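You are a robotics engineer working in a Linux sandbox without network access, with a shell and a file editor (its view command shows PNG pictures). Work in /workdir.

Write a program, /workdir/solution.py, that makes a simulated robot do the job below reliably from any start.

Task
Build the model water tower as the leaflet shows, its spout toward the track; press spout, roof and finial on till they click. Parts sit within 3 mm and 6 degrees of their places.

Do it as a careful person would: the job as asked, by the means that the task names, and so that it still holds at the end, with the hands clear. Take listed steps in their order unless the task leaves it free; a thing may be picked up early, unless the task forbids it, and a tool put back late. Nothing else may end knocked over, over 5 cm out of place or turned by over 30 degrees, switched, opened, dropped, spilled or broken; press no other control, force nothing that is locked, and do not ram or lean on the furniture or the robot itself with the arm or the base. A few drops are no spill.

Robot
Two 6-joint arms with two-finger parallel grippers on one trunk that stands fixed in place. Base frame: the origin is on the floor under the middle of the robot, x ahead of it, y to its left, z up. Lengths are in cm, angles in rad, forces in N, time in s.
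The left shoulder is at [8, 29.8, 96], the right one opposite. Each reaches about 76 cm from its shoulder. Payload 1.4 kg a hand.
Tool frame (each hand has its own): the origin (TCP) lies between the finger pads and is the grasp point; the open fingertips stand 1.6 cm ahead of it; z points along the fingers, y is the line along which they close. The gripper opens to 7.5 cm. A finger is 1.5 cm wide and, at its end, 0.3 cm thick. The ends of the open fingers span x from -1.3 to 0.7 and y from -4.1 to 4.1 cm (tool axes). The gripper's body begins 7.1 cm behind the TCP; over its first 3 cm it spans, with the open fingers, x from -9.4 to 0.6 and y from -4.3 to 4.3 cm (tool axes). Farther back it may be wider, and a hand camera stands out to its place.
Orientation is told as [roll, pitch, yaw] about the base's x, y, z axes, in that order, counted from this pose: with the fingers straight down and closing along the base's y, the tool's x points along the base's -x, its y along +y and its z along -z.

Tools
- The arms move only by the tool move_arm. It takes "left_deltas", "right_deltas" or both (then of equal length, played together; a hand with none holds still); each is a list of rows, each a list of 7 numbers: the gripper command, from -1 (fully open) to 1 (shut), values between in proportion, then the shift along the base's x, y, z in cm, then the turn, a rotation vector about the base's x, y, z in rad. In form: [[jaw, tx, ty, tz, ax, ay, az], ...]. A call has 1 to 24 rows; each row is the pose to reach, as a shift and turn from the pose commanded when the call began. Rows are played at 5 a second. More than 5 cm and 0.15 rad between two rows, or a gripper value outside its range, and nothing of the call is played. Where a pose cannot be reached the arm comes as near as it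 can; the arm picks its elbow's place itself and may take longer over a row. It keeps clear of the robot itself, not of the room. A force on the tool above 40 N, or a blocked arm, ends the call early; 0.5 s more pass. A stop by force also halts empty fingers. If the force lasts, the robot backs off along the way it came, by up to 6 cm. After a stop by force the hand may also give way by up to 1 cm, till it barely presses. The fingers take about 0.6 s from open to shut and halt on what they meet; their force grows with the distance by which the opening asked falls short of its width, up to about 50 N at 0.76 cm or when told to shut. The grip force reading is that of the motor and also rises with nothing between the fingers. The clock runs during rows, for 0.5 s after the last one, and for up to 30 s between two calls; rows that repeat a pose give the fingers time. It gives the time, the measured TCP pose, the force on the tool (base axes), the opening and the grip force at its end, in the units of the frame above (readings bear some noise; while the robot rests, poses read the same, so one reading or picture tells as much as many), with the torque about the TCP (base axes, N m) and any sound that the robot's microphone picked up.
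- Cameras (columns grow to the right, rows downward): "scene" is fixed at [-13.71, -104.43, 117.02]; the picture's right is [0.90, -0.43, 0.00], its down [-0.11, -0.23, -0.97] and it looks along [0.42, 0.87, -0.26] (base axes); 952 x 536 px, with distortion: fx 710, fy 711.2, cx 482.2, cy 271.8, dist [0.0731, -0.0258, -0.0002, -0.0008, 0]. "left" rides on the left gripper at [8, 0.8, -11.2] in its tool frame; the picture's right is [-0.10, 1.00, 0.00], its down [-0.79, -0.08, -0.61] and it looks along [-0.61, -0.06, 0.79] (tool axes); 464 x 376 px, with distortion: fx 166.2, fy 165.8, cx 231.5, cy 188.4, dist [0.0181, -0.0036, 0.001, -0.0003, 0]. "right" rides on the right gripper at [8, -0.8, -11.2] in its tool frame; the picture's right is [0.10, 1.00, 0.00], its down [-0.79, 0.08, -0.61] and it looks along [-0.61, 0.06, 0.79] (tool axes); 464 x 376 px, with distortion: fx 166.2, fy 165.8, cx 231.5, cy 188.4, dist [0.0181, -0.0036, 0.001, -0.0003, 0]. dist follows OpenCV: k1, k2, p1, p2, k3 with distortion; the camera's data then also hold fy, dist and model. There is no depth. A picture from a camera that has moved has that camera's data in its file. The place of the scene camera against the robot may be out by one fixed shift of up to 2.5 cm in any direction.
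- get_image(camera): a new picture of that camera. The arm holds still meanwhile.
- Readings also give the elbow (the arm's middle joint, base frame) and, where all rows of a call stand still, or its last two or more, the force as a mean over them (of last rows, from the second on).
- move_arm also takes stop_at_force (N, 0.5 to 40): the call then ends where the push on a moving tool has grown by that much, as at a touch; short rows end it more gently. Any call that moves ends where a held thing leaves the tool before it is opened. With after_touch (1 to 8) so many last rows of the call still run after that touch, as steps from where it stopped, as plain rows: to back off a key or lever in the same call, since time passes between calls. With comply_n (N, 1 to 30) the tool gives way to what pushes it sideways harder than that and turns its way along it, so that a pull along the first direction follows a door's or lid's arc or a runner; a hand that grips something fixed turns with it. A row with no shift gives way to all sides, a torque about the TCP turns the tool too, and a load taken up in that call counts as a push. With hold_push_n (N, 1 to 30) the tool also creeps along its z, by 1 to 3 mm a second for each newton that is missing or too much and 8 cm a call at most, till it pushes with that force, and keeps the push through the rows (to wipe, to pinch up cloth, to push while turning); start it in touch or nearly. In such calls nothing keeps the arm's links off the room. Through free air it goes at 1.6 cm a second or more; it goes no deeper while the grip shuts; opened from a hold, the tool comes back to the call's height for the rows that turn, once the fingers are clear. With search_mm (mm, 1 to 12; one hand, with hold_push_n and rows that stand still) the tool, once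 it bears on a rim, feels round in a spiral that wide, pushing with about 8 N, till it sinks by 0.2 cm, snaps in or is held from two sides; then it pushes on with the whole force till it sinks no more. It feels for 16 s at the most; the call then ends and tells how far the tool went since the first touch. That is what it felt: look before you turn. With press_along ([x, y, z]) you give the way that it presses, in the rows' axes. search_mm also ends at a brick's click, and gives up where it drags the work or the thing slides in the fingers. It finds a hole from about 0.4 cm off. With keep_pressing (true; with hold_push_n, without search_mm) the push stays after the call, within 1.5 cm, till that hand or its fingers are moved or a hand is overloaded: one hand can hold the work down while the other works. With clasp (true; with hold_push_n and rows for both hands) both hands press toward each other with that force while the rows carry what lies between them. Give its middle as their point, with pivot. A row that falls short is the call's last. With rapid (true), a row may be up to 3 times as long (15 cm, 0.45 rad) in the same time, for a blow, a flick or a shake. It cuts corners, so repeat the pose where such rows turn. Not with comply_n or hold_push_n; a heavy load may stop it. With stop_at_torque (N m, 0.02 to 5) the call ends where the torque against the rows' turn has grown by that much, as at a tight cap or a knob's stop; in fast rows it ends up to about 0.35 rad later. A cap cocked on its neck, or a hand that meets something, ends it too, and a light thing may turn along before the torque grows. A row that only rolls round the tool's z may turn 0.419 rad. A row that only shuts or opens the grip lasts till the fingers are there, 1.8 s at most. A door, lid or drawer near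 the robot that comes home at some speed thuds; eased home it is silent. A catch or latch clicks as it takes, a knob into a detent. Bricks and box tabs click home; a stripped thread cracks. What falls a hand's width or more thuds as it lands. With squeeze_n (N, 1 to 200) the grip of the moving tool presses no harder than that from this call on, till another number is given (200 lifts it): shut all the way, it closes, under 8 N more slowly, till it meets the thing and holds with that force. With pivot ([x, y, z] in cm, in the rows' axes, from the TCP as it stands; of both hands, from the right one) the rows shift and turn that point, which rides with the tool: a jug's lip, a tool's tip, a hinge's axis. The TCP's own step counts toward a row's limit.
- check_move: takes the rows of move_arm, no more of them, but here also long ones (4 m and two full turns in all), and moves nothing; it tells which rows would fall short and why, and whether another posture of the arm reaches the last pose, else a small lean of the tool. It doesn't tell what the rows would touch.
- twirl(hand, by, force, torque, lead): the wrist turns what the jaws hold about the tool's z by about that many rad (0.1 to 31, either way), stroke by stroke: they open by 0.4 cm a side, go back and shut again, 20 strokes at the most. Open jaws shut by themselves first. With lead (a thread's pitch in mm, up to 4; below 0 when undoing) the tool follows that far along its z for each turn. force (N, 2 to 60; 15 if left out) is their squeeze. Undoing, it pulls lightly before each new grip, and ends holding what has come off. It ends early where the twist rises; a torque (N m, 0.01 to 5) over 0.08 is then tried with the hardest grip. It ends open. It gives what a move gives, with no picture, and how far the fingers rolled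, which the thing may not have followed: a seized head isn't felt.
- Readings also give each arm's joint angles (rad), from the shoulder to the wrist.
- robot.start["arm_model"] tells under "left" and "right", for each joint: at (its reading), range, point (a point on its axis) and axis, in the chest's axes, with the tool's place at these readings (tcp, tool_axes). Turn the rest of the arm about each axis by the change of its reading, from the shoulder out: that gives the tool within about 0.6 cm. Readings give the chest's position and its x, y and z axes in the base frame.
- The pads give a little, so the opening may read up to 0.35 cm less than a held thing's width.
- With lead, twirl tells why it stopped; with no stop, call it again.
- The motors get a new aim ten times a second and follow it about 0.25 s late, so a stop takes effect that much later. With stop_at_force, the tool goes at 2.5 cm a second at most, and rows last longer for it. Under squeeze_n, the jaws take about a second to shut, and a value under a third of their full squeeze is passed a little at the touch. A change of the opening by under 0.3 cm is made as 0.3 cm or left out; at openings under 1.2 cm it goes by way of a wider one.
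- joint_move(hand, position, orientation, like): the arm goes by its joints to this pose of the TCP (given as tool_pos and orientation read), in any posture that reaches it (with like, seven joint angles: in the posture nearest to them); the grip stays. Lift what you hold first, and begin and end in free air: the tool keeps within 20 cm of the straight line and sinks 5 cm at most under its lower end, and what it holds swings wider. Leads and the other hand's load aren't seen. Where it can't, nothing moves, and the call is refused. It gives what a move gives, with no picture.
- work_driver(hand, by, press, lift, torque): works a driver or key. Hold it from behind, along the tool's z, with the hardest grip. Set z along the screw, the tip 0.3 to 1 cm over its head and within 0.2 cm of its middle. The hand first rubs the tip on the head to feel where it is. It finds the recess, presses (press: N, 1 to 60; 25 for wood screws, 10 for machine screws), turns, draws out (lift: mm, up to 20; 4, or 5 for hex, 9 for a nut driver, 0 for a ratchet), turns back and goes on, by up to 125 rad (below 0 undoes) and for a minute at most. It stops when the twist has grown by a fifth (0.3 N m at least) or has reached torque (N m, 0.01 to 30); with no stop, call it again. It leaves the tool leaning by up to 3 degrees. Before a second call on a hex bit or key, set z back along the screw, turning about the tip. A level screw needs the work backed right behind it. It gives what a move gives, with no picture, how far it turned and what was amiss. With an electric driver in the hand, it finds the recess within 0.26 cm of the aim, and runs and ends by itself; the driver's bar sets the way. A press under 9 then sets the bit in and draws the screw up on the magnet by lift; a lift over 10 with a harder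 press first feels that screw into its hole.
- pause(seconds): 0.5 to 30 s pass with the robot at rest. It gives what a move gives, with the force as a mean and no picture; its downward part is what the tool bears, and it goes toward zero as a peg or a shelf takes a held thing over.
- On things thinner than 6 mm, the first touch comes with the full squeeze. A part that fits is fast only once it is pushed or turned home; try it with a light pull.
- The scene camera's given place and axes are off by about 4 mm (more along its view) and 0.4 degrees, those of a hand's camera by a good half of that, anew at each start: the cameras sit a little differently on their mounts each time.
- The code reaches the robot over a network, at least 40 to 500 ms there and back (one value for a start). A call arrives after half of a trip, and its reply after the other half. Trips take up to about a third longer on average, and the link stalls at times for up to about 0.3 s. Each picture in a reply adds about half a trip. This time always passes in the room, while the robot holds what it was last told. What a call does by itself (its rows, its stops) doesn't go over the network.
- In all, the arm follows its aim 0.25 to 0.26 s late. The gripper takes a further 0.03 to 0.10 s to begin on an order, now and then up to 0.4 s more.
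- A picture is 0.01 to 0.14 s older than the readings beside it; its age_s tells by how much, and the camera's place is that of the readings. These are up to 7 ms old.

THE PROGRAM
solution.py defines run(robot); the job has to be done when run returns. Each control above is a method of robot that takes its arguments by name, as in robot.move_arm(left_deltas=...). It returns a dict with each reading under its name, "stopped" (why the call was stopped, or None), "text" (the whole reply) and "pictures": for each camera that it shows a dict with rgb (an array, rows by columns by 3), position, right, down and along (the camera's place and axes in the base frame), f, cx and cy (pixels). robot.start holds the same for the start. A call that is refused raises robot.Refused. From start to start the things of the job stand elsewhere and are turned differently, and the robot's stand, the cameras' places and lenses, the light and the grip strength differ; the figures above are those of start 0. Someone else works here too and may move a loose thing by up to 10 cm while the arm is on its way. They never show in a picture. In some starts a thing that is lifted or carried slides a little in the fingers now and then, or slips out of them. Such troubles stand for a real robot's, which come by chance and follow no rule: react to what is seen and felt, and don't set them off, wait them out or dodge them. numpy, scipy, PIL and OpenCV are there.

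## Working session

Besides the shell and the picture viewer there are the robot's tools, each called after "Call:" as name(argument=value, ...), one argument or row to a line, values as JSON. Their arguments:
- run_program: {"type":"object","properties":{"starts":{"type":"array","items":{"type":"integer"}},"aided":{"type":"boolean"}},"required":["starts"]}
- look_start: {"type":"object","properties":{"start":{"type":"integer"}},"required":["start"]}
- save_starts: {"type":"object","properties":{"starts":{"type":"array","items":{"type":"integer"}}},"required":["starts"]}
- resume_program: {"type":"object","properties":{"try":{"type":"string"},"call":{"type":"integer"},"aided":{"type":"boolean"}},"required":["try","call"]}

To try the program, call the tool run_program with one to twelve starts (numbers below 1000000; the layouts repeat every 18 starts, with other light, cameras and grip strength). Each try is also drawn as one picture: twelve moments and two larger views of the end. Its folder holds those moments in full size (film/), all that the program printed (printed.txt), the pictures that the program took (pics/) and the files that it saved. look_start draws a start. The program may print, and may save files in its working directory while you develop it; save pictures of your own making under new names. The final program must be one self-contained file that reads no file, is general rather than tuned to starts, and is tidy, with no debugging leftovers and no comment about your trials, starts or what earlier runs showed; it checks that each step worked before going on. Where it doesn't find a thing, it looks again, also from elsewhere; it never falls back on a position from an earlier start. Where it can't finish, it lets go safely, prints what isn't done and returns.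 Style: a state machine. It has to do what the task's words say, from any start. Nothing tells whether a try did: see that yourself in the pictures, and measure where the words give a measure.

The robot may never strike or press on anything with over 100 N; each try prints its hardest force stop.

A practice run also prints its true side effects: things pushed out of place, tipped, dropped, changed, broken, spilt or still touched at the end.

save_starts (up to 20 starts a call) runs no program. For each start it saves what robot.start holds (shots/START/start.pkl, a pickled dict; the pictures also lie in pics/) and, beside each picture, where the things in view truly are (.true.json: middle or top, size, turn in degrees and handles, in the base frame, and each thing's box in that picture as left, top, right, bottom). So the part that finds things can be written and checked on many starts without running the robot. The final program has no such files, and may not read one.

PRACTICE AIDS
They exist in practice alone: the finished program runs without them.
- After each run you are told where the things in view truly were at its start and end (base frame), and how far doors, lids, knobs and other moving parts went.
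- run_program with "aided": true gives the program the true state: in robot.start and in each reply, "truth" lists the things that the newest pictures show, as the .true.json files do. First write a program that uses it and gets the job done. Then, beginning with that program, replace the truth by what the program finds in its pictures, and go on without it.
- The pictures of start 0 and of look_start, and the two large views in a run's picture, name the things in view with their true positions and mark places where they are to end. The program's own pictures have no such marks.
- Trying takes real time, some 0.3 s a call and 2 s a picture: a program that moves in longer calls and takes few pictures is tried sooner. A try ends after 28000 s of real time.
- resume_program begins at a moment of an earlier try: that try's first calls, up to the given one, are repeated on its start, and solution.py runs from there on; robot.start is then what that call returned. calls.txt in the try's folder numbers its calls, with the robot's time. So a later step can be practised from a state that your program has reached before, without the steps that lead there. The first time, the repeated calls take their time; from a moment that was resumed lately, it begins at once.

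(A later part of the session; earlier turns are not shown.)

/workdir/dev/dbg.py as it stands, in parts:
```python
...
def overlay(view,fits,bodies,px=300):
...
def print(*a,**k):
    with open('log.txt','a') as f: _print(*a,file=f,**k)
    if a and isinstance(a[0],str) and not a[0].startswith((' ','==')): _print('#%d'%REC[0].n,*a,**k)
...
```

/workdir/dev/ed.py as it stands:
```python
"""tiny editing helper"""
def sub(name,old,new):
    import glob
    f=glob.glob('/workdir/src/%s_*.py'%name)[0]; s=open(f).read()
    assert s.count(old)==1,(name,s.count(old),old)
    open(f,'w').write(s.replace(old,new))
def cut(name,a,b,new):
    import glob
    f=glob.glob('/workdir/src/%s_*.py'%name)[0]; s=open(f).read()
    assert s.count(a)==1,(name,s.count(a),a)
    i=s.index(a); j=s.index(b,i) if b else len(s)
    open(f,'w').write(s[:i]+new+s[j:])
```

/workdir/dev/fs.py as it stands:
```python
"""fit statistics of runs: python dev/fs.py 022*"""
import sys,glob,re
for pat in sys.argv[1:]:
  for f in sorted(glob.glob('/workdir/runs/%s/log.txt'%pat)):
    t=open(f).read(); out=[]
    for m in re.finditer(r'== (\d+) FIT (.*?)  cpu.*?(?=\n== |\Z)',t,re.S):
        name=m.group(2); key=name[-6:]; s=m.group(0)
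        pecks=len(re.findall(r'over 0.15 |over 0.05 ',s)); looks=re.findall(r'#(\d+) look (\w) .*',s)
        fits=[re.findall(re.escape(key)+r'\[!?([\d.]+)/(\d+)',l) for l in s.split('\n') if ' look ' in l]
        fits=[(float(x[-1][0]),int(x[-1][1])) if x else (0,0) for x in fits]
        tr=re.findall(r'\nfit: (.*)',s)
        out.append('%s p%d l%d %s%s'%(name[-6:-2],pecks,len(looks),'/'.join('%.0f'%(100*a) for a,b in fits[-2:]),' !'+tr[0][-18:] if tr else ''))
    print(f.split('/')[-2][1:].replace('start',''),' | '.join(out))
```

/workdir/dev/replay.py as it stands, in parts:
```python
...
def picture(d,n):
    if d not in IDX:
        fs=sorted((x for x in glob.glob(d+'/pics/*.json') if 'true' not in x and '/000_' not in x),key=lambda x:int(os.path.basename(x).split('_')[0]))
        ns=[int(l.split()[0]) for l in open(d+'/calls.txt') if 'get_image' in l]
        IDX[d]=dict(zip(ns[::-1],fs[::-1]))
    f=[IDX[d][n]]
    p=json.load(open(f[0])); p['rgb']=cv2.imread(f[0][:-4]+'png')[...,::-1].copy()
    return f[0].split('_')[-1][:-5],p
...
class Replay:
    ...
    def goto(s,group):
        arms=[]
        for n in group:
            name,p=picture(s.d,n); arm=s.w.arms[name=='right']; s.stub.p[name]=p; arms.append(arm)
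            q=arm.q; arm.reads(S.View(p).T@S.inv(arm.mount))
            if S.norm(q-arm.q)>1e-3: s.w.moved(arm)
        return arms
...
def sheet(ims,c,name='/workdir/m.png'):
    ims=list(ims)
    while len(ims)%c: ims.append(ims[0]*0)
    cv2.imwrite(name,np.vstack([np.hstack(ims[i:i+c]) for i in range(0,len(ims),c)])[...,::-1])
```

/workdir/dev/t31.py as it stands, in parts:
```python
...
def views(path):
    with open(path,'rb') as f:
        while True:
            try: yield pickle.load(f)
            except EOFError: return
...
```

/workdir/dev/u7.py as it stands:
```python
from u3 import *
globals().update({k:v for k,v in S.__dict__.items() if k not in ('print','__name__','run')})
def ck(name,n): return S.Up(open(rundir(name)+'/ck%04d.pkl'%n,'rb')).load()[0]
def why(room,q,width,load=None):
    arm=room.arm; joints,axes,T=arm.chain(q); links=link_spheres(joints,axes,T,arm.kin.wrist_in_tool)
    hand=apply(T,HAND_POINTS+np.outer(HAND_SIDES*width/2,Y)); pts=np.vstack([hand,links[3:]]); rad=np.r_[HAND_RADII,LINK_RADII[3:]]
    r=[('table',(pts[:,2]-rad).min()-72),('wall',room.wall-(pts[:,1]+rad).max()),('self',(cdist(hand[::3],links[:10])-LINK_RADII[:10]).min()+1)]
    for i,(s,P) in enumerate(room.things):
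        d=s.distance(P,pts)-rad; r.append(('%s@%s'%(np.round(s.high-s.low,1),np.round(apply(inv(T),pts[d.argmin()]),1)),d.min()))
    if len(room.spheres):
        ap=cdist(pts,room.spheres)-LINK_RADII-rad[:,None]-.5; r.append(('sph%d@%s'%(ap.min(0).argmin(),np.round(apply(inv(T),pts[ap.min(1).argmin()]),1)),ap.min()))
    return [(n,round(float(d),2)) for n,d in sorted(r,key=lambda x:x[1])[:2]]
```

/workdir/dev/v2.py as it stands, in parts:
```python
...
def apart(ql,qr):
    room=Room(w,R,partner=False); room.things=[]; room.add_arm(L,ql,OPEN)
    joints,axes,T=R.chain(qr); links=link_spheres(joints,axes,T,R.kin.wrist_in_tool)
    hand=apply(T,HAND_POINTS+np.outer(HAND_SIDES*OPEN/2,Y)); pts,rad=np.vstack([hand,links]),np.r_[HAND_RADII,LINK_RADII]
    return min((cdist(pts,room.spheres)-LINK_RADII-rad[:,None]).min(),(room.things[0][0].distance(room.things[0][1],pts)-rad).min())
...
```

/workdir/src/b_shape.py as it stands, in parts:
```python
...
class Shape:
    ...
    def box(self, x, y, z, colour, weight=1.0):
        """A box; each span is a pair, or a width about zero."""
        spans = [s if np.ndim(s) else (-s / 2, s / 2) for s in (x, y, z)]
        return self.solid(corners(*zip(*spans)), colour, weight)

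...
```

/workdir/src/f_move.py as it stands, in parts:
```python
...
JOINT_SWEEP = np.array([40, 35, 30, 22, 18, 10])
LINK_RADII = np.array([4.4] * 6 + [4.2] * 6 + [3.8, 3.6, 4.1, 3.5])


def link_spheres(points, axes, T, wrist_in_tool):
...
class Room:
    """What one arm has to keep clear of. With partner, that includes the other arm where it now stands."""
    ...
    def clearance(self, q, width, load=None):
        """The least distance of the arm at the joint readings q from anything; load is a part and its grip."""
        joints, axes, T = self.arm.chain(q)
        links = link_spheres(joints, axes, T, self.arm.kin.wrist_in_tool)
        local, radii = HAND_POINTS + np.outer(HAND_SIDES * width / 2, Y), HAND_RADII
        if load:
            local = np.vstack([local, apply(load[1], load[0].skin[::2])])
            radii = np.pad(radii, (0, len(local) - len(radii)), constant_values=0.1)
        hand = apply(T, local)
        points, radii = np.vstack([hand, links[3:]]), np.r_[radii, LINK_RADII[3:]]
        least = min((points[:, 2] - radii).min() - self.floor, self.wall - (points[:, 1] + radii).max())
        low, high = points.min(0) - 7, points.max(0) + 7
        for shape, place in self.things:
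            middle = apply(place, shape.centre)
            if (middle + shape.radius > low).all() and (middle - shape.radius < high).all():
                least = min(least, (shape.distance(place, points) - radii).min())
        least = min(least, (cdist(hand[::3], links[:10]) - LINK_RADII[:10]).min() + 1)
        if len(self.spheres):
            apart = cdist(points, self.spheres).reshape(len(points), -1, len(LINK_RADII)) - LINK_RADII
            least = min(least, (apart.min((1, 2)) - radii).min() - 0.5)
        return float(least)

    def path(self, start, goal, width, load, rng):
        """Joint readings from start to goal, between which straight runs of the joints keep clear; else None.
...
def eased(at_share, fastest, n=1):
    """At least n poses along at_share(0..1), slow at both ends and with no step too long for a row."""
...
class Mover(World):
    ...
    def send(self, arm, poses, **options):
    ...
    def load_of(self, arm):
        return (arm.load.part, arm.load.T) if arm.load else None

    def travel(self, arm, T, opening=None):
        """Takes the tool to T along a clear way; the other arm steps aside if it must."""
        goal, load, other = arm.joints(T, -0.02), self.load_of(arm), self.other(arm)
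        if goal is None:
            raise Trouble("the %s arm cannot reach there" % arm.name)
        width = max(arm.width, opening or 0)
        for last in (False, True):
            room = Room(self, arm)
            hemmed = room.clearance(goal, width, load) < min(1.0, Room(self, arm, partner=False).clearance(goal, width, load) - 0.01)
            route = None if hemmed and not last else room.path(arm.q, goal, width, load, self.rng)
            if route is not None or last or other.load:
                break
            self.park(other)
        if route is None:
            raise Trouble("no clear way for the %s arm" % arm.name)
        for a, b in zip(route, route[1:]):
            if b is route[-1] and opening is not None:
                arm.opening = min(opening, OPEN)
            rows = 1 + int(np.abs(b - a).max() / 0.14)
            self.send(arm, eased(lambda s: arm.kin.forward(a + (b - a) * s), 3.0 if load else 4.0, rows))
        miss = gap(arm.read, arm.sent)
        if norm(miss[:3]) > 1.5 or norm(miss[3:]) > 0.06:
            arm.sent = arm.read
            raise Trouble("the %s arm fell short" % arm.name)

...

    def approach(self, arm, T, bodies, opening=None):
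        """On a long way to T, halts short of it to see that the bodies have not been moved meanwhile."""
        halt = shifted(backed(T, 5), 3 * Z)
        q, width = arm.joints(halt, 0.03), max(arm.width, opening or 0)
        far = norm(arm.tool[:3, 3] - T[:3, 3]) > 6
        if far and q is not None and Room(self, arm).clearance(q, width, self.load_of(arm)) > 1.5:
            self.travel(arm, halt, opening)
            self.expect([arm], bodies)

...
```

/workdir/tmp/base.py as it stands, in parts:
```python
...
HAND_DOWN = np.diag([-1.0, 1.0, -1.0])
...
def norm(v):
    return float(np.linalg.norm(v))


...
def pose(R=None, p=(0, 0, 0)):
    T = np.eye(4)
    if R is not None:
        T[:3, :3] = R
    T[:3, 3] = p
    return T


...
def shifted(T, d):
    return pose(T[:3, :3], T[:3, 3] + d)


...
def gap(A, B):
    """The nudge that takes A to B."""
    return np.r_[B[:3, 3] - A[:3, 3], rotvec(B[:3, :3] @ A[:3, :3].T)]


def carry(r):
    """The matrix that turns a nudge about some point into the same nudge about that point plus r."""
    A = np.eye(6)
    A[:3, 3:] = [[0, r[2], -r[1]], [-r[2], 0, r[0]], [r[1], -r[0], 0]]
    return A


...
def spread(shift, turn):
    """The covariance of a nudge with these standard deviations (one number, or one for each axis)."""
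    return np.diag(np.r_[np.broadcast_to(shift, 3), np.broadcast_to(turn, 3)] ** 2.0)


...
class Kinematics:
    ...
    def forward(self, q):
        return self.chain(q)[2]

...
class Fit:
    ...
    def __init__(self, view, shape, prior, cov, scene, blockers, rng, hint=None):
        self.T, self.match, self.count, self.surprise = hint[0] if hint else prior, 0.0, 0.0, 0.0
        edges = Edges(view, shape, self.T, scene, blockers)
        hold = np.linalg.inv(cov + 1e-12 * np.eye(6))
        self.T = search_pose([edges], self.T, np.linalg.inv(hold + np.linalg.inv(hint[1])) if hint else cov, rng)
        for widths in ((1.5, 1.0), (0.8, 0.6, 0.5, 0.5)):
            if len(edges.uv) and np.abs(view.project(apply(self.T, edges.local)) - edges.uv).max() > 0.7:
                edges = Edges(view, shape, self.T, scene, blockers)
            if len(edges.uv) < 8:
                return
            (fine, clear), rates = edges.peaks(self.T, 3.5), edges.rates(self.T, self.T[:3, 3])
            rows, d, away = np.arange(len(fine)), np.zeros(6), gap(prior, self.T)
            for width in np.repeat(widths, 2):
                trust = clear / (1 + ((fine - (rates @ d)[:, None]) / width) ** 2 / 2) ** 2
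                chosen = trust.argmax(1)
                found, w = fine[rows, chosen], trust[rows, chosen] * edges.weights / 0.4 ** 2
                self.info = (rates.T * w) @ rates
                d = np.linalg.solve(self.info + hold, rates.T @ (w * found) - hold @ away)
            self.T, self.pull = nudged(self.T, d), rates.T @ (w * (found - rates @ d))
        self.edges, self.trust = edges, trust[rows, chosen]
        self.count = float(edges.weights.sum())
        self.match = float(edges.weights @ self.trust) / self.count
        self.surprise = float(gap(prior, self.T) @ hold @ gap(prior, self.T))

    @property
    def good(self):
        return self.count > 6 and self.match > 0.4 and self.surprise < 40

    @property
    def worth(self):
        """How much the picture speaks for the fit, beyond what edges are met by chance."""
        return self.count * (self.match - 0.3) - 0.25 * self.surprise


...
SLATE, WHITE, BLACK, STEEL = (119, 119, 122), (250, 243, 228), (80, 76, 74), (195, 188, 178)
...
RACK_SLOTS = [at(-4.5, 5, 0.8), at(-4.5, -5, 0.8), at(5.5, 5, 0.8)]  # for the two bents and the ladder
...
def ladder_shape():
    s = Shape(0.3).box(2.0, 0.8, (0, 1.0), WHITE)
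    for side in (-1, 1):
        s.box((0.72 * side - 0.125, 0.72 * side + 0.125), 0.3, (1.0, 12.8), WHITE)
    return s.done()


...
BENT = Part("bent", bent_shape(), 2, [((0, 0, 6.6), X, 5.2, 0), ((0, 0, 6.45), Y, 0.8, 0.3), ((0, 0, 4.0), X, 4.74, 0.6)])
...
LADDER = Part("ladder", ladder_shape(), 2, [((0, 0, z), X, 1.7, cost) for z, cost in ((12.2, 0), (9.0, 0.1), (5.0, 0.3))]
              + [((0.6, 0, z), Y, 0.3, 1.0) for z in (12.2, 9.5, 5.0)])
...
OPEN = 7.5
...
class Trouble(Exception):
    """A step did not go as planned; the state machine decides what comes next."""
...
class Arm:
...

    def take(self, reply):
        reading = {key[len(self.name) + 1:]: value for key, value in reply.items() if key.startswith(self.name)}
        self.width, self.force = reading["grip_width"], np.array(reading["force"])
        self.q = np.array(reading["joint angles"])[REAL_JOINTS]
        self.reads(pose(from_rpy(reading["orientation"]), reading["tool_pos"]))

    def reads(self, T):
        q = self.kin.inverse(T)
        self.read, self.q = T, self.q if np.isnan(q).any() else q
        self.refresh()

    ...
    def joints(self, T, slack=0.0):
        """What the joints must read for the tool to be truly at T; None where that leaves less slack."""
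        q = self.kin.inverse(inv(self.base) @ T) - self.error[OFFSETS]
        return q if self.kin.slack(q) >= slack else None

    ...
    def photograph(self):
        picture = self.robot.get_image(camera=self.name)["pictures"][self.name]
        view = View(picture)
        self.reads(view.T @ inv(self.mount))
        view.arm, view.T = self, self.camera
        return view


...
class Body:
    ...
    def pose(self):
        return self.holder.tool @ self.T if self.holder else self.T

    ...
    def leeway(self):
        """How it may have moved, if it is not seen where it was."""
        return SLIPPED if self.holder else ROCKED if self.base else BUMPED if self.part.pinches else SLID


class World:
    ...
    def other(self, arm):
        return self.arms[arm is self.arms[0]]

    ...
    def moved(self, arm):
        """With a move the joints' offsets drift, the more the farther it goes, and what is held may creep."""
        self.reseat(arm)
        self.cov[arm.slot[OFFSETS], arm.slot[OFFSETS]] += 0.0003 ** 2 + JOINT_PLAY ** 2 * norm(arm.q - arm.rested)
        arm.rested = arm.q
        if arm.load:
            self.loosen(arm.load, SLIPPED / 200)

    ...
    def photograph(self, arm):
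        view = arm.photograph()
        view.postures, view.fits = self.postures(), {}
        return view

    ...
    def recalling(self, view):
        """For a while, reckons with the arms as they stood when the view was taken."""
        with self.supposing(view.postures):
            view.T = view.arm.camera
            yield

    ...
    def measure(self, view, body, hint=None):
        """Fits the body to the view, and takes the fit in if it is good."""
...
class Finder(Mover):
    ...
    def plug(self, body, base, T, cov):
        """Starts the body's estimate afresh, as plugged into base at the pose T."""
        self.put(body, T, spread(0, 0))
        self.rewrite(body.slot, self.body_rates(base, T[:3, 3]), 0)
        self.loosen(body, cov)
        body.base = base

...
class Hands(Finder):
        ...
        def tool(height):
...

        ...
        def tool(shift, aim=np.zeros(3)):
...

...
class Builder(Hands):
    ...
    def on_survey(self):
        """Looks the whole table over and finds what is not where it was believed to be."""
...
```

```bash
cd /workdir/dev && export OMP_NUM_THREADS=1 && cat u1.py | head -60; sed -n 40,80p replay.py
```

```text
"""offline survey of the 18 layouts: python u1.py n n n"""
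from replay import *
import pickle,time
def stored(n):
    d=pickle.load(open(glob.glob('/workdir/runs/01[78]_start%d'%n)[0]+'/survey.pkl','rb')); return d
def truths(n):
    th={}
    for c in ['scene','left','right']:
        for t in json.load(open(f'/workdir/shots/{n}/pics/000_{c}.true.json'))['things']: th[(t['name'],tuple(t['centre']))]=t
    return list(th.values())
def survey(n,quiet=True):
    d=stored(n); stub=Stub(); stub.start=d['start']; stub.p=dict(d['start']['pictures'])
    w=S.Builder(stub)
    def overview(shaken):
        vs=[]
        for s in d['shots']:
            arm=w.arms[s['hand']=='right']; stub.p[arm.name]=s['picture']
            other=w.other(arm)
            if arm.name=='right' and not any(v.arm is arm for v in vs): other.reads(S.pose(S.HAND_DOWN,[29,31,100])); w.moved(other)
            arm.reads(S.View(s['picture']).T@S.inv(arm.mount)); w.moved(arm); vs.append(w.photograph(arm))
        w.views=vs
        return vs
    w.overview=overview
    if quiet: S.print=lambda *a,**k:None
    st=w.on_survey(); S.print=print
    return w,st
def report(w,n):
    th=truths(n); out=[]
    f=[t for t in th if 'footing' in t['name']]; e0=w.footing.centre-f[0]['centre'] if f else 0
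    for b in w.bodies:
        ts=[t for t in th if S.TRUE[t['name']]==b.name]
        if b.T is None: out.append(b.name+' LOST'); continue
        if not ts or b is w.leaflet: continue
        t=min(ts,key=lambda t:S.norm(b.centre-t['centre'])); e=S.norm(b.centre-t['centre']-e0); dt=abs(np.degrees(S.angle(b.T[:3,2],S.Z))-t['tilt'])
        if b.part is S.CASING: dt=min(dt,abs(180-dt))
        if e>0.7 or dt>15 or (b.part in (S.BENT,S.LADDER) and not b.base): out.append('%s e%.1f t%.0f'%(b.name,e,dt))
    return out
if __name__=='__main__':
  for n in map(int,[a for a in sys.argv[1:] if a!='v']):
    t=time.process_time(); w,st=survey(n,'v' not in sys.argv)
    print(n,st.name,'%.0fs'%(time.process_time()-t),report(w,n),flush=True)
    w.views=None; del w.overview
    for a in w.arms: a.robot=None
    S.Pk(open('/workdir/tmp/sv%d.pkl'%n,'wb')).dump(w)
        return arms
    def groups(s,a,b):
        out=[]
        for n in range(a,b+1):
            if s.kind.get(n)=='get_image':
                if out and out[-1][-1]==n-1 and len(out[-1])<2: out[-1].append(n)
                else: out.append([n])
        return out
fits_text=S.fits_text
def sheet(ims,c,name='/workdir/m.png'):
    ims=list(ims)
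    while len(ims)%c: ims.append(ims[0]*0)
    cv2.imwrite(name,np.vstack([np.hstack(ims[i:i+c]) for i in range(0,len(ims),c)])[...,::-1])
```

```bash
cd /workdir/dev && export OMP_NUM_THREADS=1 && cat > v9.py <<'E'
from u7 import *
def survey(name,quiet=False):
    r=Replay(name,0); w=r.w; end=min(int(f[-8:-4]) for f in glob.glob(r.d+'/ck*.pkl') if int(f[-8:-4])>0)
    ns=[n for n in range(1,end+1) if r.kind[n]=='get_image']
    for n in ns[:2]: nm,p=picture(r.d,n); r.stub.p[nm]=p
    def overview(shaken):
        vs=[]
        for n in ns[2:]:
            arm=r.goto([n])[0]; other=w.other(arm)
            if not any(v.arm is arm for v in vs): other.reads(S.pose(S.HAND_DOWN,[29,31*other.side,100])); w.moved(other)
            vs.append(w.photograph(arm))
        w.views=vs
        return vs
    w.overview=overview; S.print=(lambda *a,**k:None) if quiet else print
    w.on_survey(); return w
if __name__=='__main__':
    w=survey('023_60',True); b=w.parts[-1]
    w.plug(b,w.trestle_rack,w.trestle_rack.T@RACK_SLOTS[2],spread(.1,.02)); ims=[]
    for v in w.views[4:]:
        f=w.measure(v,b); v.T=v.arm.camera
        with w.recalling(v): ims+=S.overlay(v,{b:f},[b])
        print(f.match,f.count)
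    sheet(ims,4)
E
python v9.py
```

```text
0.0 0.0
0.297975226576967 66.7652745565381
0.32873111804742994 125.46320188465353
0.2937480651238344 97.67723128828958
```

View /workdir/m.png

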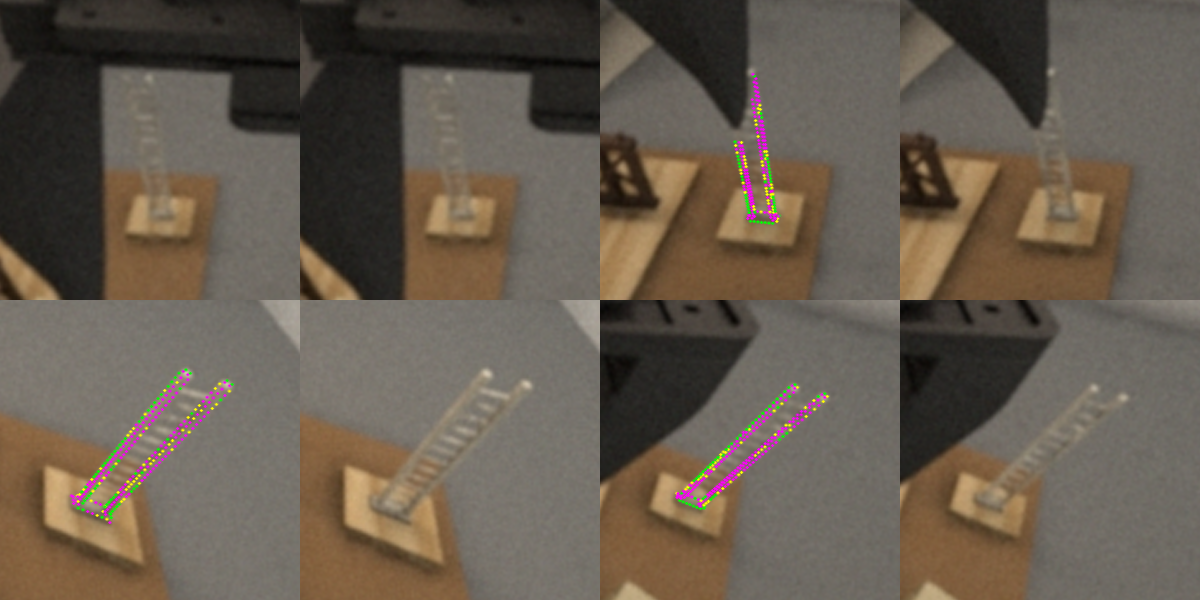

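```bash
cd /workdir && python dev/fs.py '02[0-3]*' | tail -30; for d in runs/02[0-3]_start*; do echo $d $(grep -h "review ladder" $d/log.txt | head -1 | cut -c20-) "|" $(grep -ho "ladder\[[^]]*\]" $d/log.txt | sed 's/ladder//' | head -16| tr '\n' ' '); done; grep -n "TABLE_GREY =" src/*.py
```

```text
20_0 casi p1 l14 73/76 | be p1 l12 67/45 | be p8 l46 55/63 | atfo p1 l10 50/76 | spo p1 l22 56/26 | ta p1 l14 71/46 | ro p1 l10 59/48 | fini p1 l8 54/65 | ladd p1 l12 62/47
20_13 casi p3 l14 56/61 | be p1 l10 76/43 | be p1 l10 60/69 | atfo p1 l8 52/81 | spo p1 l20 57/31 | ta p1 l8 74/48 | ro p1 l14 56/61 | fini p2 l12 68/72 | ladd p1 l8 45/46
20_2 casi p1 l8 61/38 | be p0 l14 64/33 !and is out of date | be p0 l2 83/56 !and is out of date | be p2 l24 52/31 !and is out of date | be p0 l10 60/18 !and is out of date | be p0 l2 57/57 !and is out of date | be p5 l32 52/31 | be p1 l14 59/63 | atfo p1 l12 46/61 | spo p1 l24 57/39 | ta p1 l12 65/52 | ro p1 l8 55/66 | fini p1 l10 86/57 | ladd p1 l8 55/0
20_7 casi p11 l70 69/51 | be p1 l8 77/42 | be p1 l10 75/33 | atfo p2 l28 57/84 !and is out of date | atfo p0 l0  !eft arm fell short | atfo p1 l24 57/63 !and is out of date | atfo p0 l2 76/71 !s not where it was | be p1 l10 43/59 | atfo p1 l8 57/64 | spo p1 l18 65/58
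21_13 
22_0 casi p2 l13 69/78 | be p1 l9 71/52 | be p1 l9 79/68 | atfo p1 l8 62/65 | spo p1 l21 56/45 | ta p1 l9 65/48 | ro p2 l12 58/48 | fini p1 l9 68/35 | ladd p9 l50 31/56 !ing above its seat | ladd p0 l2 9/20 !lid in the fingers | ladd p0 l0  !s not where it was
22_3 casi p1 l13 67/63 | be p1 l9 76/55 | be p1 l9 57/45 | atfo p1 l12 77/67 | spo p1 l21 65/56 | ta p1 l8 75/52 | ro p1 l8 52/67 | fini p1 l9 84/43 | ladd p1 l17 61/64
22_4 casi p1 l11 63/61 | be p1 l11 53/58 | be p2 l23 52/44 | atfo p1 l12 71/77 | spo p1 l23 45/43 | ta p1 l10 61/50 | ro p1 l9 59/60 | fini p1 l9 75/67 | ladd p1 l11 49/57
22_7 casi p1 l13 75/72 | be p1 l11 66/50 | be p1 l11 43/63 | atfo p1 l10 65/87 | spo p2 l31 57/60 | ta p1 l12 53/87 | ro p1 l9 62/65 | fini p1 l13 76/31 | ladd p1 l10 63/0
23_55 casi p3 l17 65/69 | be p2 l27 70/61 | be p2 l19 49/46 | atfo p1 l10 63/79 | spo p2 l26 77/48 | ta p1 l11 76/49 | ro p1 l10 61/74 | fini p1 l9 77/50 | ladd p1 l8 51/59
23_59 
23_60 casi p2 l15 65/33 | be p1 l17 55/37 | be p2 l15 48/38 | atfo p2 l19 41/77 | spo p1 l25 61/61 | ta p1 l16 55/56 | ro p1 l9 56/67 | fini p1 l8 31/52
23_62 casi p1 l8 72/68 | be p1 l13 68/57 | be p2 l13 56/71 | atfo p1 l10 56/73 | spo p1 l22 58/69 | ta p1 l9 64/73 | ro p1 l8 60/78 | fini p0 l0  !ght arm fell short
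23_64 casi p1 l9 75/56 | be p1 l13 50/46 | be p1 l17 52/63 | atfo p0 l16 79/73 !and is out of date | atfo p0 l2 70/79 !s not where it was | atfo p1 l8 76/67 | spo p3 l37 47/56 | ta p1 l10 75/46 | ro p1 l9 74/48 | fini p0 l3 64/51 !and is out of date | fini p1 l8 75/42 | ladd p2 l19 0/42
23_69 casi p1 l13 75/73 | be p2 l12 54/50 | be p1 l8 57/57 | atfo p1 l10 64/62 | spo p1 l23 75/50 | ta p2 l11 73/55 | ro p1 l11 76/51 | fini p2 l12 73/48
runs/020_start0 | [!0.39/161] [0.44/165 s14] [0.49/164 s11] [0.45/179] [0.47/166] [!0.41/160] [0.61/145] [0.46/129 s20] [0.59/80] [0.44/128] [0.60/81] [0.45/129] [0.60/83] [0.48/129] [0.58/86] [0.50/128]
runs/020_start13 | [0.46/207] [0.46/164] [0.50/210] [0.50/201] [0.52/209] [0.49/156] [0.59/75] [0.49/156] [0.46/143] [0.44/154] [0.48/162] [0.45/156] [0.45/145] [0.46/157] [0.45/136] [0.68/196]
runs/020_start2 | [0.58/62] [0.60/70] [0.55/74 s9] [0.72/90] [0.71/92] [!0.30/57 s14] [!0.28/46 s22] [!0.68/198 s43] [0.61/99] [0.63/19] [0.62/30] [!0.34/34] [0.53/11] [!0.41/15] [0.51/16] [0.57/110]
runs/020_start7 |
runs/021_start13 |
runs/022_start0 0.56/116 0.72/92 0.59/69 0.00/0! | [0.57/90] [0.58/90] [0.65/90] [0.62/93] [0.45/75] [0.76/76] [0.80/75] [0.69/52] [0.70/57] [0.67/59] [0.57/60 s10] [0.62/61] [0.64/62] [0.54/30] [!0.40/103] [0.54/30]
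runs/022_start3 0.62/116 0.51/67 0.00/0! 0.43/81 | [0.52/103] [0.54/142] [0.59/154] [0.59/167] [0.59/164] [0.65/167] [0.66/147] [0.58/80 s9] [0.58/173] [0.68/71] [0.64/173] [0.62/63] [0.65/173] [0.66/64] [0.62/173] [0.66/63]
runs/022_start4 0.50/128 0.45/13 0.00/0! 0.76/6 | [0.44/36] [0.53/64] [0.59/76] [0.57/86] [0.62/76] [0.59/77] [0.50/114] [0.69/52] [0.47/56] [0.55/13] [0.50/52] [0.63/10] [0.46/47] [0.49/9] [0.49/50] [0.57/9]
runs/022_start7 0.51/106 0.00/0! 0.54/58 0.47/134 | [0.50/81] [0.49/94] [0.49/106] [0.57/99] [0.61/85] [0.62/49] [0.61/119] [0.77/8] [0.55/118] [!0.73/6] [0.55/115] [0.63/115] [0.63/130]
runs/023_start55 0.65/59 0.54/129 0.75/5! 0.51/93 | [0.76/154] [0.77/163] [0.78/173] [0.74/168] [0.75/167] [0.79/151] [0.65/53] [0.56/155] [0.56/54] [0.59/156] [0.50/54] [0.58/156] [0.51/53] [0.59/156] [0.53/94] [0.64/161]
runs/023_start59 0.51/113 0.36/132! 0.35/46! 0.37/118! |
runs/023_start60 0.30/67! 0.33/125! 0.00/0! 0.28/98! |
runs/023_start62 0.55/111 0.00/0! 0.39/66! 0.48/135 |
runs/023_start64 0.47/95 0.52/89 0.35/24! 0.35/124! | [0.51/59] [0.52/64] [0.43/64] [0.53/58] [0.46/56] [!0.32/59] [!0.34/57] [0.75/100] [0.72/100] [0.71/102] [0.78/74] [0.57/42] [0.56/45] [0.52/47] [0.43/50] [0.45/50]
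runs/023_start69 0.48/89 0.57/34 0.55/13 0.52/98 | [0.50/67] [0.48/70] [0.49/68] [!0.35/81] [!0.33/77] [0.43/74] [!0.38/71] [!0.32/77]
src/c_view.py:8:TABLE_GREY = np.array([150.0, 150.0, 150.0])
```

```bash
cd /workdir && grep -h "ladder\[" runs/023_start64/log.txt | sed 's/ look//; s/foo\[[^]]*\]//; s/t[ra][en]\[[^]]*\]//' | head -30 | tr -s ' ' | tr '\n' ';'; echo;  grep -h "ladder\[" runs/023_start69/log.txt | sed 's/ look//; s/foo\[[^]]*\]//; s/t[ra][en]\[[^]]*\]//' | head -12 | tr -s ' ' | tr '\n' ';'; sed -n 1,75p src/b_shape.py
```

```text
 #855 r ladder[0.51/59]; #857 r ladder[0.52/64]; #859 r ladder[0.43/64]; #861 r ladder[0.53/58]; #865 r ladder[0.46/56]; #883 r ladder[!0.32/59]; #885 r ladder[!0.34/57]; #897 l ladder[0.75/100]; #899 l ladder[0.72/100]; #901 l ladder[0.71/102]; #905 l ladder[0.78/74]; #915 l ladder[0.57/42]; #920 l ladder[0.56/45]; #923 l ladder[0.52/47]; #926 l ladder[0.43/50]; #929 l ladder[0.45/50]; #932 l ladder[0.42/52]; #935 l ladder[0.43/51]; #941 l ladder[0.45/52]; #943 r ladder[!0.41/3]; #944 l ladder[0.43/51]; #947 l ladder[0.42/52]; #955 l atform[0.65/53] ladder[0.54/52];
 #1704 r ladder[0.50/67]; #1706 r ladder[0.48/70]; #1708 r ladder[0.49/68]; #1710 r ladder[!0.35/81]; #1712 r ladder[!0.33/77]; #1716 r ladder[0.43/74]; #1735 r ladder[!0.38/71]; #1737 r ladder[!0.32/77];from a_geom import *
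from scipy.spatial import ConvexHull

# ----------------------------------------------------------------------------
# Shapes: unions of convex solids, with the edges that a camera can see
# ----------------------------------------------------------------------------
SIDES = 16


def ring(r, z, n=SIDES):
    a = np.arange(n) * 2 * np.pi / n
    return np.column_stack([r * np.cos(a), r * np.sin(a), np.full(n, float(z))])


def corners(lo, hi):
    return np.array([[x, y, z] for x in (lo[0], hi[0]) for y in (lo[1], hi[1]) for z in (lo[2], hi[2])], float)


class Shape:
    def __init__(self, step):
        self.step = step
        self.faces, self.colours, self.hulls, self.flanks = [], [], [], []
        self.points, self.tangents, self.weights = [np.zeros((0, 3))], [np.zeros((0, 3))], [np.zeros(0)]

    def line(self, a, b, weight=1.0):
        n = max(1, round(norm(b - a) / self.step))
        margin = min(0.1, 0.12 / norm(b - a))
        s = margin + (1 - 2 * margin) * (np.arange(n) + 0.5) / n
        self.points.append(a + np.outer(s, b - a))
        self.tangents.append(np.tile(unit(b - a), (n, 1)))
        self.weights.append(np.full(n, weight))

    def circle(self, r, z, T, weight=1.0):
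        p = ring(r, z, max(8, round(2 * np.pi * r / self.step)))
        self.points.append(apply(T, p))
        self.tangents.append(unit(np.cross(Z, p)) @ T[:3, :3].T)
        self.weights.append(np.full(len(p), weight))

    def solid(self, vertices, colour, weight=1.0):
        hull = ConvexHull(vertices)
        planes = hull.equations
        self.faces.append(planes[np.unique(planes.round(3) + 0.0, axis=0, return_index=True)[1]])
        self.colours.append(colour)
        self.hulls.append(np.asarray(vertices, float)[hull.vertices])
        for i, others in enumerate(hull.neighbors if weight else []):
            for j in others[others > i]:
                if planes[i, :3] @ planes[j, :3] < 0.95:
                    self.line(*hull.points[np.intersect1d(hull.simplices[i], hull.simplices[j])], weight)
        return self

    def box(self, x, y, z, colour, weight=1.0):
        """A box; each span is a pair, or a width about zero."""
        spans = [s if np.ndim(s) else (-s / 2, s / 2) for s in (x, y, z)]
        return self.solid(corners(*zip(*spans)), colour, weight)

    def lathe(self, profile, colour, T=np.eye(4), weight=1.0, rims=True):
        """A convex body of revolution about T's z axis from (radius, height) pairs."""
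        self.solid(apply(T, np.vstack([ring(r, z) for r, z in profile])), colour, 0)
        if weight:
            self.flanks += [(T, a, b, weight) for a, b in zip(profile, profile[1:])]
            for r, z in profile:
                if rims and r > 0.15:
                    self.circle(r, z, T, weight)
        return self

    def rod(self, a, b, r, colour, weight=1.0):
        a, b = np.array(a, float), np.array(b, float)
        return self.lathe([(r, 0), (r, norm(b - a))], colour, pose(turn_onto(Z, b - a), a), weight, False)

    def patch(self, outline, colour, weight=1.0):
        """A level area of another colour: a print, or the dark mouth of a pocket."""
        outline = np.array(outline, float)
        self.solid(np.vstack([outline + 0.004 * Z, outline - 0.02 * Z]), colour, 0)
        for a, b in zip(outline, np.roll(outline, 1, axis=0)):
            self.line(a, b, weight)
```

```bash
cd /workdir && python - <<'E'
import cv2,numpy as np
ims=[cv2.imread('runs/023_start%s/o/%04d.jpg'%p) for p in (('64',883),('64',899),('64',926),('69',1706),('69',1710),('69',1737))]
cv2.imwrite('m.png',np.vstack([np.hstack(ims[i:i+2]) for i in (0,2,4)]))
E
```

```text
(no output)
```

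View /workdir/m.png

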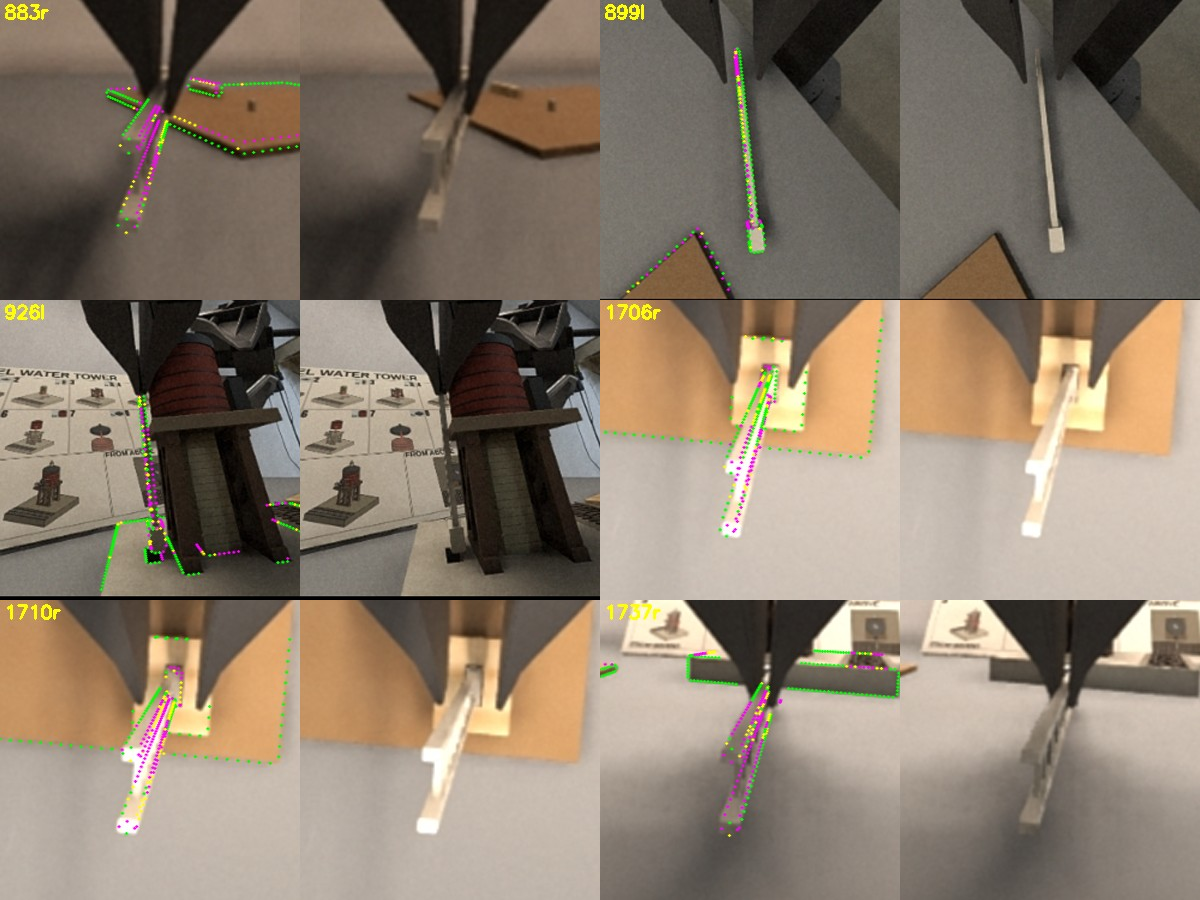

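```bash
cd /workdir && cp -r src src_bak6 && cd dev && export OMP_NUM_THREADS=1 && sed -n 75,177p ../src/b_shape.py && python - <<'E'
from ed import *
# --- arms
sub('f',"least = min(least, (apart.min((1, 2)) - radii).min() - 0.5)","least = min(least, (apart.min((1, 2)) - radii).min() - ARMS_APART)")
sub('f',"LINK_RADII = np.array([4.4] * 6 + [4.2] * 6 + [3.8, 3.6, 4.1, 3.5])\n","LINK_RADII = np.array([4.4] * 6 + [4.2] * 6 + [3.8, 3.6, 4.1, 3.5])\nARMS_APART = 1.8\n")
cut('f','    def travel(self, arm, T, opening=None):','    def approach(','''    def run_joints(self, arm, route, opening):
        """Runs the joints through the route, setting the opening on its last leg; tells whether the tool arrived."""
        for a, b in zip(route, route[1:]):
            if b is route[-1] and opening is not None:
                arm.opening = min(opening, OPEN)
            rows = 1 + int(np.abs(b - a).max() / 0.14)
            self.send(arm, eased(lambda s: arm.kin.forward(a + (b - a) * s), 3.0 if arm.load else 4.0, rows))
            if arm.lags:
                self.send(arm, [arm.sent] * 4)
            if arm.lags:
                print("   FELL SHORT", arm.name, arm.q, gap(arm.read, arm.sent), arm.robot.last[-300:])  #DBG
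                arm.sent = arm.read
                return False
        return True

    def travel(self, arm, T, opening=None, ask=True):
        """Takes the tool to T along a clear way; with ask, the other arm steps aside if it must."""
        goal, load, other = arm.joints(T, -0.02), self.load_of(arm), self.other(arm)
        if goal is None:
            raise Trouble("the %s arm cannot reach there" % arm.name)
        width, room = max(arm.width, opening or 0), Room(self, arm)
        alone = Room(self, arm, partner=False).clearance(goal, width, load)
        hemmed = ask and not other.load and room.clearance(goal, width, load) < min(1.0, alone - 0.01)
        route = None if hemmed else room.path(arm.q, goal, width, load, self.rng)
        if route is None or not self.run_joints(arm, route, opening):
            if not ask:
                raise Trouble("there is no clear way for the %s arm" % arm.name)
            self.park(other, False)
            self.travel(arm, T, opening, False)

    def park(self, arm, ask=True):
        T = pose(HAND_DOWN, [29, 31 * arm.side, 100])
        if norm(gap(arm.tool, T)) > 2:
            self.travel(arm, T, None, ask)

    def hold_up(self, arm):
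        """Takes the held body to the nearest place with free air all around it that the other hand can get to."""
        room, load = Room(self, arm, partner=False), self.load_of(arm)
        inward = shifted(arm.tool, (np.clip(arm.tool[1, 3], -16, 16) - arm.tool[1, 3]) * Y)
        for shift in sorted(itertools.product((0, -9), (0, -11, 11), (3, 8, 14)), key=norm):
            q = arm.joints(shifted(inward, shift), 0.1)
            if q is not None and room.clearance(q, arm.width, load) > 4:
                return self.travel(arm, shifted(inward, shift))
        self.travel(arm, pose(HAND_DOWN, [34, 12 * arm.side, 104]))

''')
sub('e','''    def take(self, reply):''','''    @property
    def lags(self):
        miss = gap(self.read, self.sent)
        return norm(miss[:3]) > 1.5 or norm(miss[3:]) > 0.06

    def take(self, reply):''')
# --- bents and ladder can only rock in their slots
sub('e','''        """How it may have moved, if it is not seen where it was."""
''','''        """How it may have moved, if it is not seen where it was. What stands in a slot can only rock in it."""
        if self.base and not self.holder and self.part in (BENT, LADDER):
            rocking = carry(self.centre - self.T[:3, 3]) @ np.r_[0, 0, 0, self.T[:3, 0]]
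            return 0.04 ** 2 * np.outer(rocking, rocking) + spread(0.02, 0.004)
''')
# --- ladder
sub('b','''    def __init__(self, step):
        self.step = step
''','''    """step is the spacing of the points on its edges, clarity how well they show beside those of other shapes."""

    def __init__(self, step, clarity=1.0):
        self.step, self.clarity = step, clarity
''')
sub('c',"self.match = float(edges.weights @ self.trust) / self.count","self.match = float(edges.weights @ self.trust) / self.count / shape.clarity")
sub('d',"s = Shape(0.3).box(2.0, 0.8, (0, 1.0), WHITE)","s = Shape(0.3, 0.8).box(2.0, 0.8, (0, 1.0), WHITE)")
E
grep -n "cap\|STOP" dbg.py | head
```

```text
            self.line(a, b, weight)
        return self

    def pocket(self, x, y, z, wide, long, colour, weight=1.0):
        return self.patch([[x + i * wide / 2, y + j * long / 2, z] for i, j in ((-1, -1), (1, -1), (1, 1), (-1, 1))],
                          colour, weight)

    def bore(self, x, y, z, r, colour, weight=1.0):
        T = pose(None, [x, y, z])
        self.solid(apply(T, np.vstack([ring(r, -0.004), ring(r, 0.004)])), colour, 0)
        self.circle(r, 0, T, weight)
        return self

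    def done(self):
        self.points, self.tangents = np.vstack(self.points), np.vstack(self.tangents)
        self.weights = np.concatenate(self.weights)
        self.planes = np.vstack(self.faces)
        self.owner = np.repeat(np.arange(len(self.faces)), [len(f) for f in self.faces])
        self.first = np.searchsorted(self.owner, np.arange(len(self.faces)))
        self.colours = np.array(self.colours, float)
        self.vertices = np.vstack(self.hulls)
        self.low, self.high = self.vertices.min(0), self.vertices.max(0)
        self.centre = (self.low + self.high) / 2
        self.radius = float(np.linalg.norm(self.vertices - self.centre, axis=1).max())
        return self

    def skin(self, spacing):
        """Points spread over the surface about that far apart, the corners among them."""
        points = [self.vertices]
        for vertices in self.hulls:
            for a, b, c in vertices[ConvexHull(vertices).simplices]:
                n = math.ceil(2 * max(norm(b - a), norm(c - a), norm(c - b)) / spacing)
                i, j = np.nonzero(np.add.outer(np.arange(n + 1), np.arange(n + 1)) <= n)
                points.append(a + np.outer(i / n, b - a) + np.outer(j / n, c - a))
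        points = np.vstack(points)
        points = points[self.distance(np.eye(4), points) > -0.03]
        return points[np.unique(np.floor(points / spacing), axis=0, return_index=True)[1]]

    def speckle(self, count):
        """About that many points on the outer surface, each with its normal (as long as its area) and colour."""
        rng, hulls = np.random.default_rng(0), [ConvexHull(vertices) for vertices in self.hulls]
        shares, rows = np.sqrt([hull.area for hull in hulls]), []
        for hull, colour, share in zip(hulls, self.colours, shares / shares.sum()):
            a, b, c = hull.points[hull.simplices].transpose(1, 0, 2)
            areas, n = np.linalg.norm(np.cross(b - a, c - a), axis=1), 4 + round(count * share)
            face = np.searchsorted(np.cumsum(areas) / areas.sum(), (np.arange(8 * n) + 0.5) / (8 * n))
            u, v = np.sort(rng.random((2, 8 * n, 1)), 0)
            points, normals = u * a[face] + (v - u) * b[face] + (1 - v) * c[face], hull.equations[face, :3]
            outer = np.flatnonzero(self.distance(np.eye(4), points + 0.002 * normals) > 0)
            marks, far = np.hstack([points, 0.3 * normals])[outer], np.full(len(outer), np.inf)
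            for _ in range(math.ceil(len(outer) / 8)):
                i = far.argmax()
                far = np.minimum(far, np.linalg.norm(marks - marks[i], axis=1))
                rows.append(np.r_[points[outer[i]], normals[outer[i]] * hull.area / n, colour])
        return np.hsplit(np.array(rows), 3)

    def outline(self, eye):
        """Edge points, their tangents and weights, with the flanks of round solids as seen from eye."""
        points, tangents, weights = [self.points], [self.tangents], [self.weights]
        for T, (r0, z0), (r1, z1), weight in self.flanks:
            e = (eye - T[:3, 3]) @ T[:3, :3]
            c = (r0 + (r1 - r0) * (e[2] - z0) / (z1 - z0)) / max(math.hypot(e[0], e[1]), 1e-6)
            if abs(c) < 0.97:
                n = max(1, round(math.hypot(z1 - z0, r1 - r0) / self.step))
                for side in (-1, 1):
                    phi = math.atan2(e[1], e[0]) + side * math.acos(c)
                    a, b = (apply(T, [r * math.cos(phi), r * math.sin(phi), z]) for r, z in ((r0, z0), (r1, z1)))
                    points.append(a + np.outer((np.arange(n) + 0.5) / n, b - a))
                    tangents.append(np.tile(unit(b - a), (n, 1)))
                    weights.append(np.full(n, weight))
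        return np.vstack(points), np.vstack(tangents), np.concatenate(weights)

    def cast(self, T, eye, rays, grow=0.0):
        """Where unit rays from eye first meet the shape at the pose T: distance, colour and normal."""
        depth, colour, normal = np.full(len(rays), np.inf), np.zeros((len(rays), 3)), np.zeros((len(rays), 3))
        to = apply(T, self.centre) - eye
        ahead, reach = rays @ to, self.radius + 2 * grow
        near = np.flatnonzero((to @ to - ahead ** 2 < reach ** 2) & (ahead > -reach))
        if len(near):
            normals = self.planes[:, :3] @ T[:3, :3].T
            height = normals @ (eye - T[:3, 3]) + self.planes[:, 3] - grow
            slope = (normals @ rays[near].T).astype(np.float32)
            slope[np.abs(slope) < 1e-7] = 1e-7
            t = -height[:, None].astype(np.float32) / slope
            enter = np.where(slope < 0, t, -np.inf)
            t_in = np.maximum.reduceat(enter, self.first)
            t_out = np.minimum.reduceat(np.where(slope > 0, t, np.inf), self.first)
            t_in[(t_in > t_out) | (t_in < 0)] = np.inf
            which = t_in.argmin(0)
            depth[near], colour[near] = t_in.min(0), self.colours[which]
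            normal[near] = normals[np.where(self.owner[:, None] == which, enter, -np.inf).argmax(0)]
        return depth, colour, normal

    def distance(self, T, points):
        """A lower bound of each point's distance from the shape at the pose T; below zero inside."""
        local = (points - T[:3, 3]) @ T[:3, :3]
        d = np.linalg.norm(np.maximum(np.maximum(self.low - local, local - self.high), 0), axis=1)
        near = np.flatnonzero(d < 2 + 0.3 * self.radius)
        if len(near):
            height = self.planes[:, :3] @ local[near].T + self.planes[:, 3:]
            inner = np.maximum.reduceat(height, self.first).min(0)
            d[near] = np.where(d[near] > 0, np.maximum(d[near], inner), inner)
        return d
109:    if STOP:
113:            if state.name=='CHOOSE' and sum(s.done for s in self.steps)>=STOP: raise KeyboardInterrupt
```

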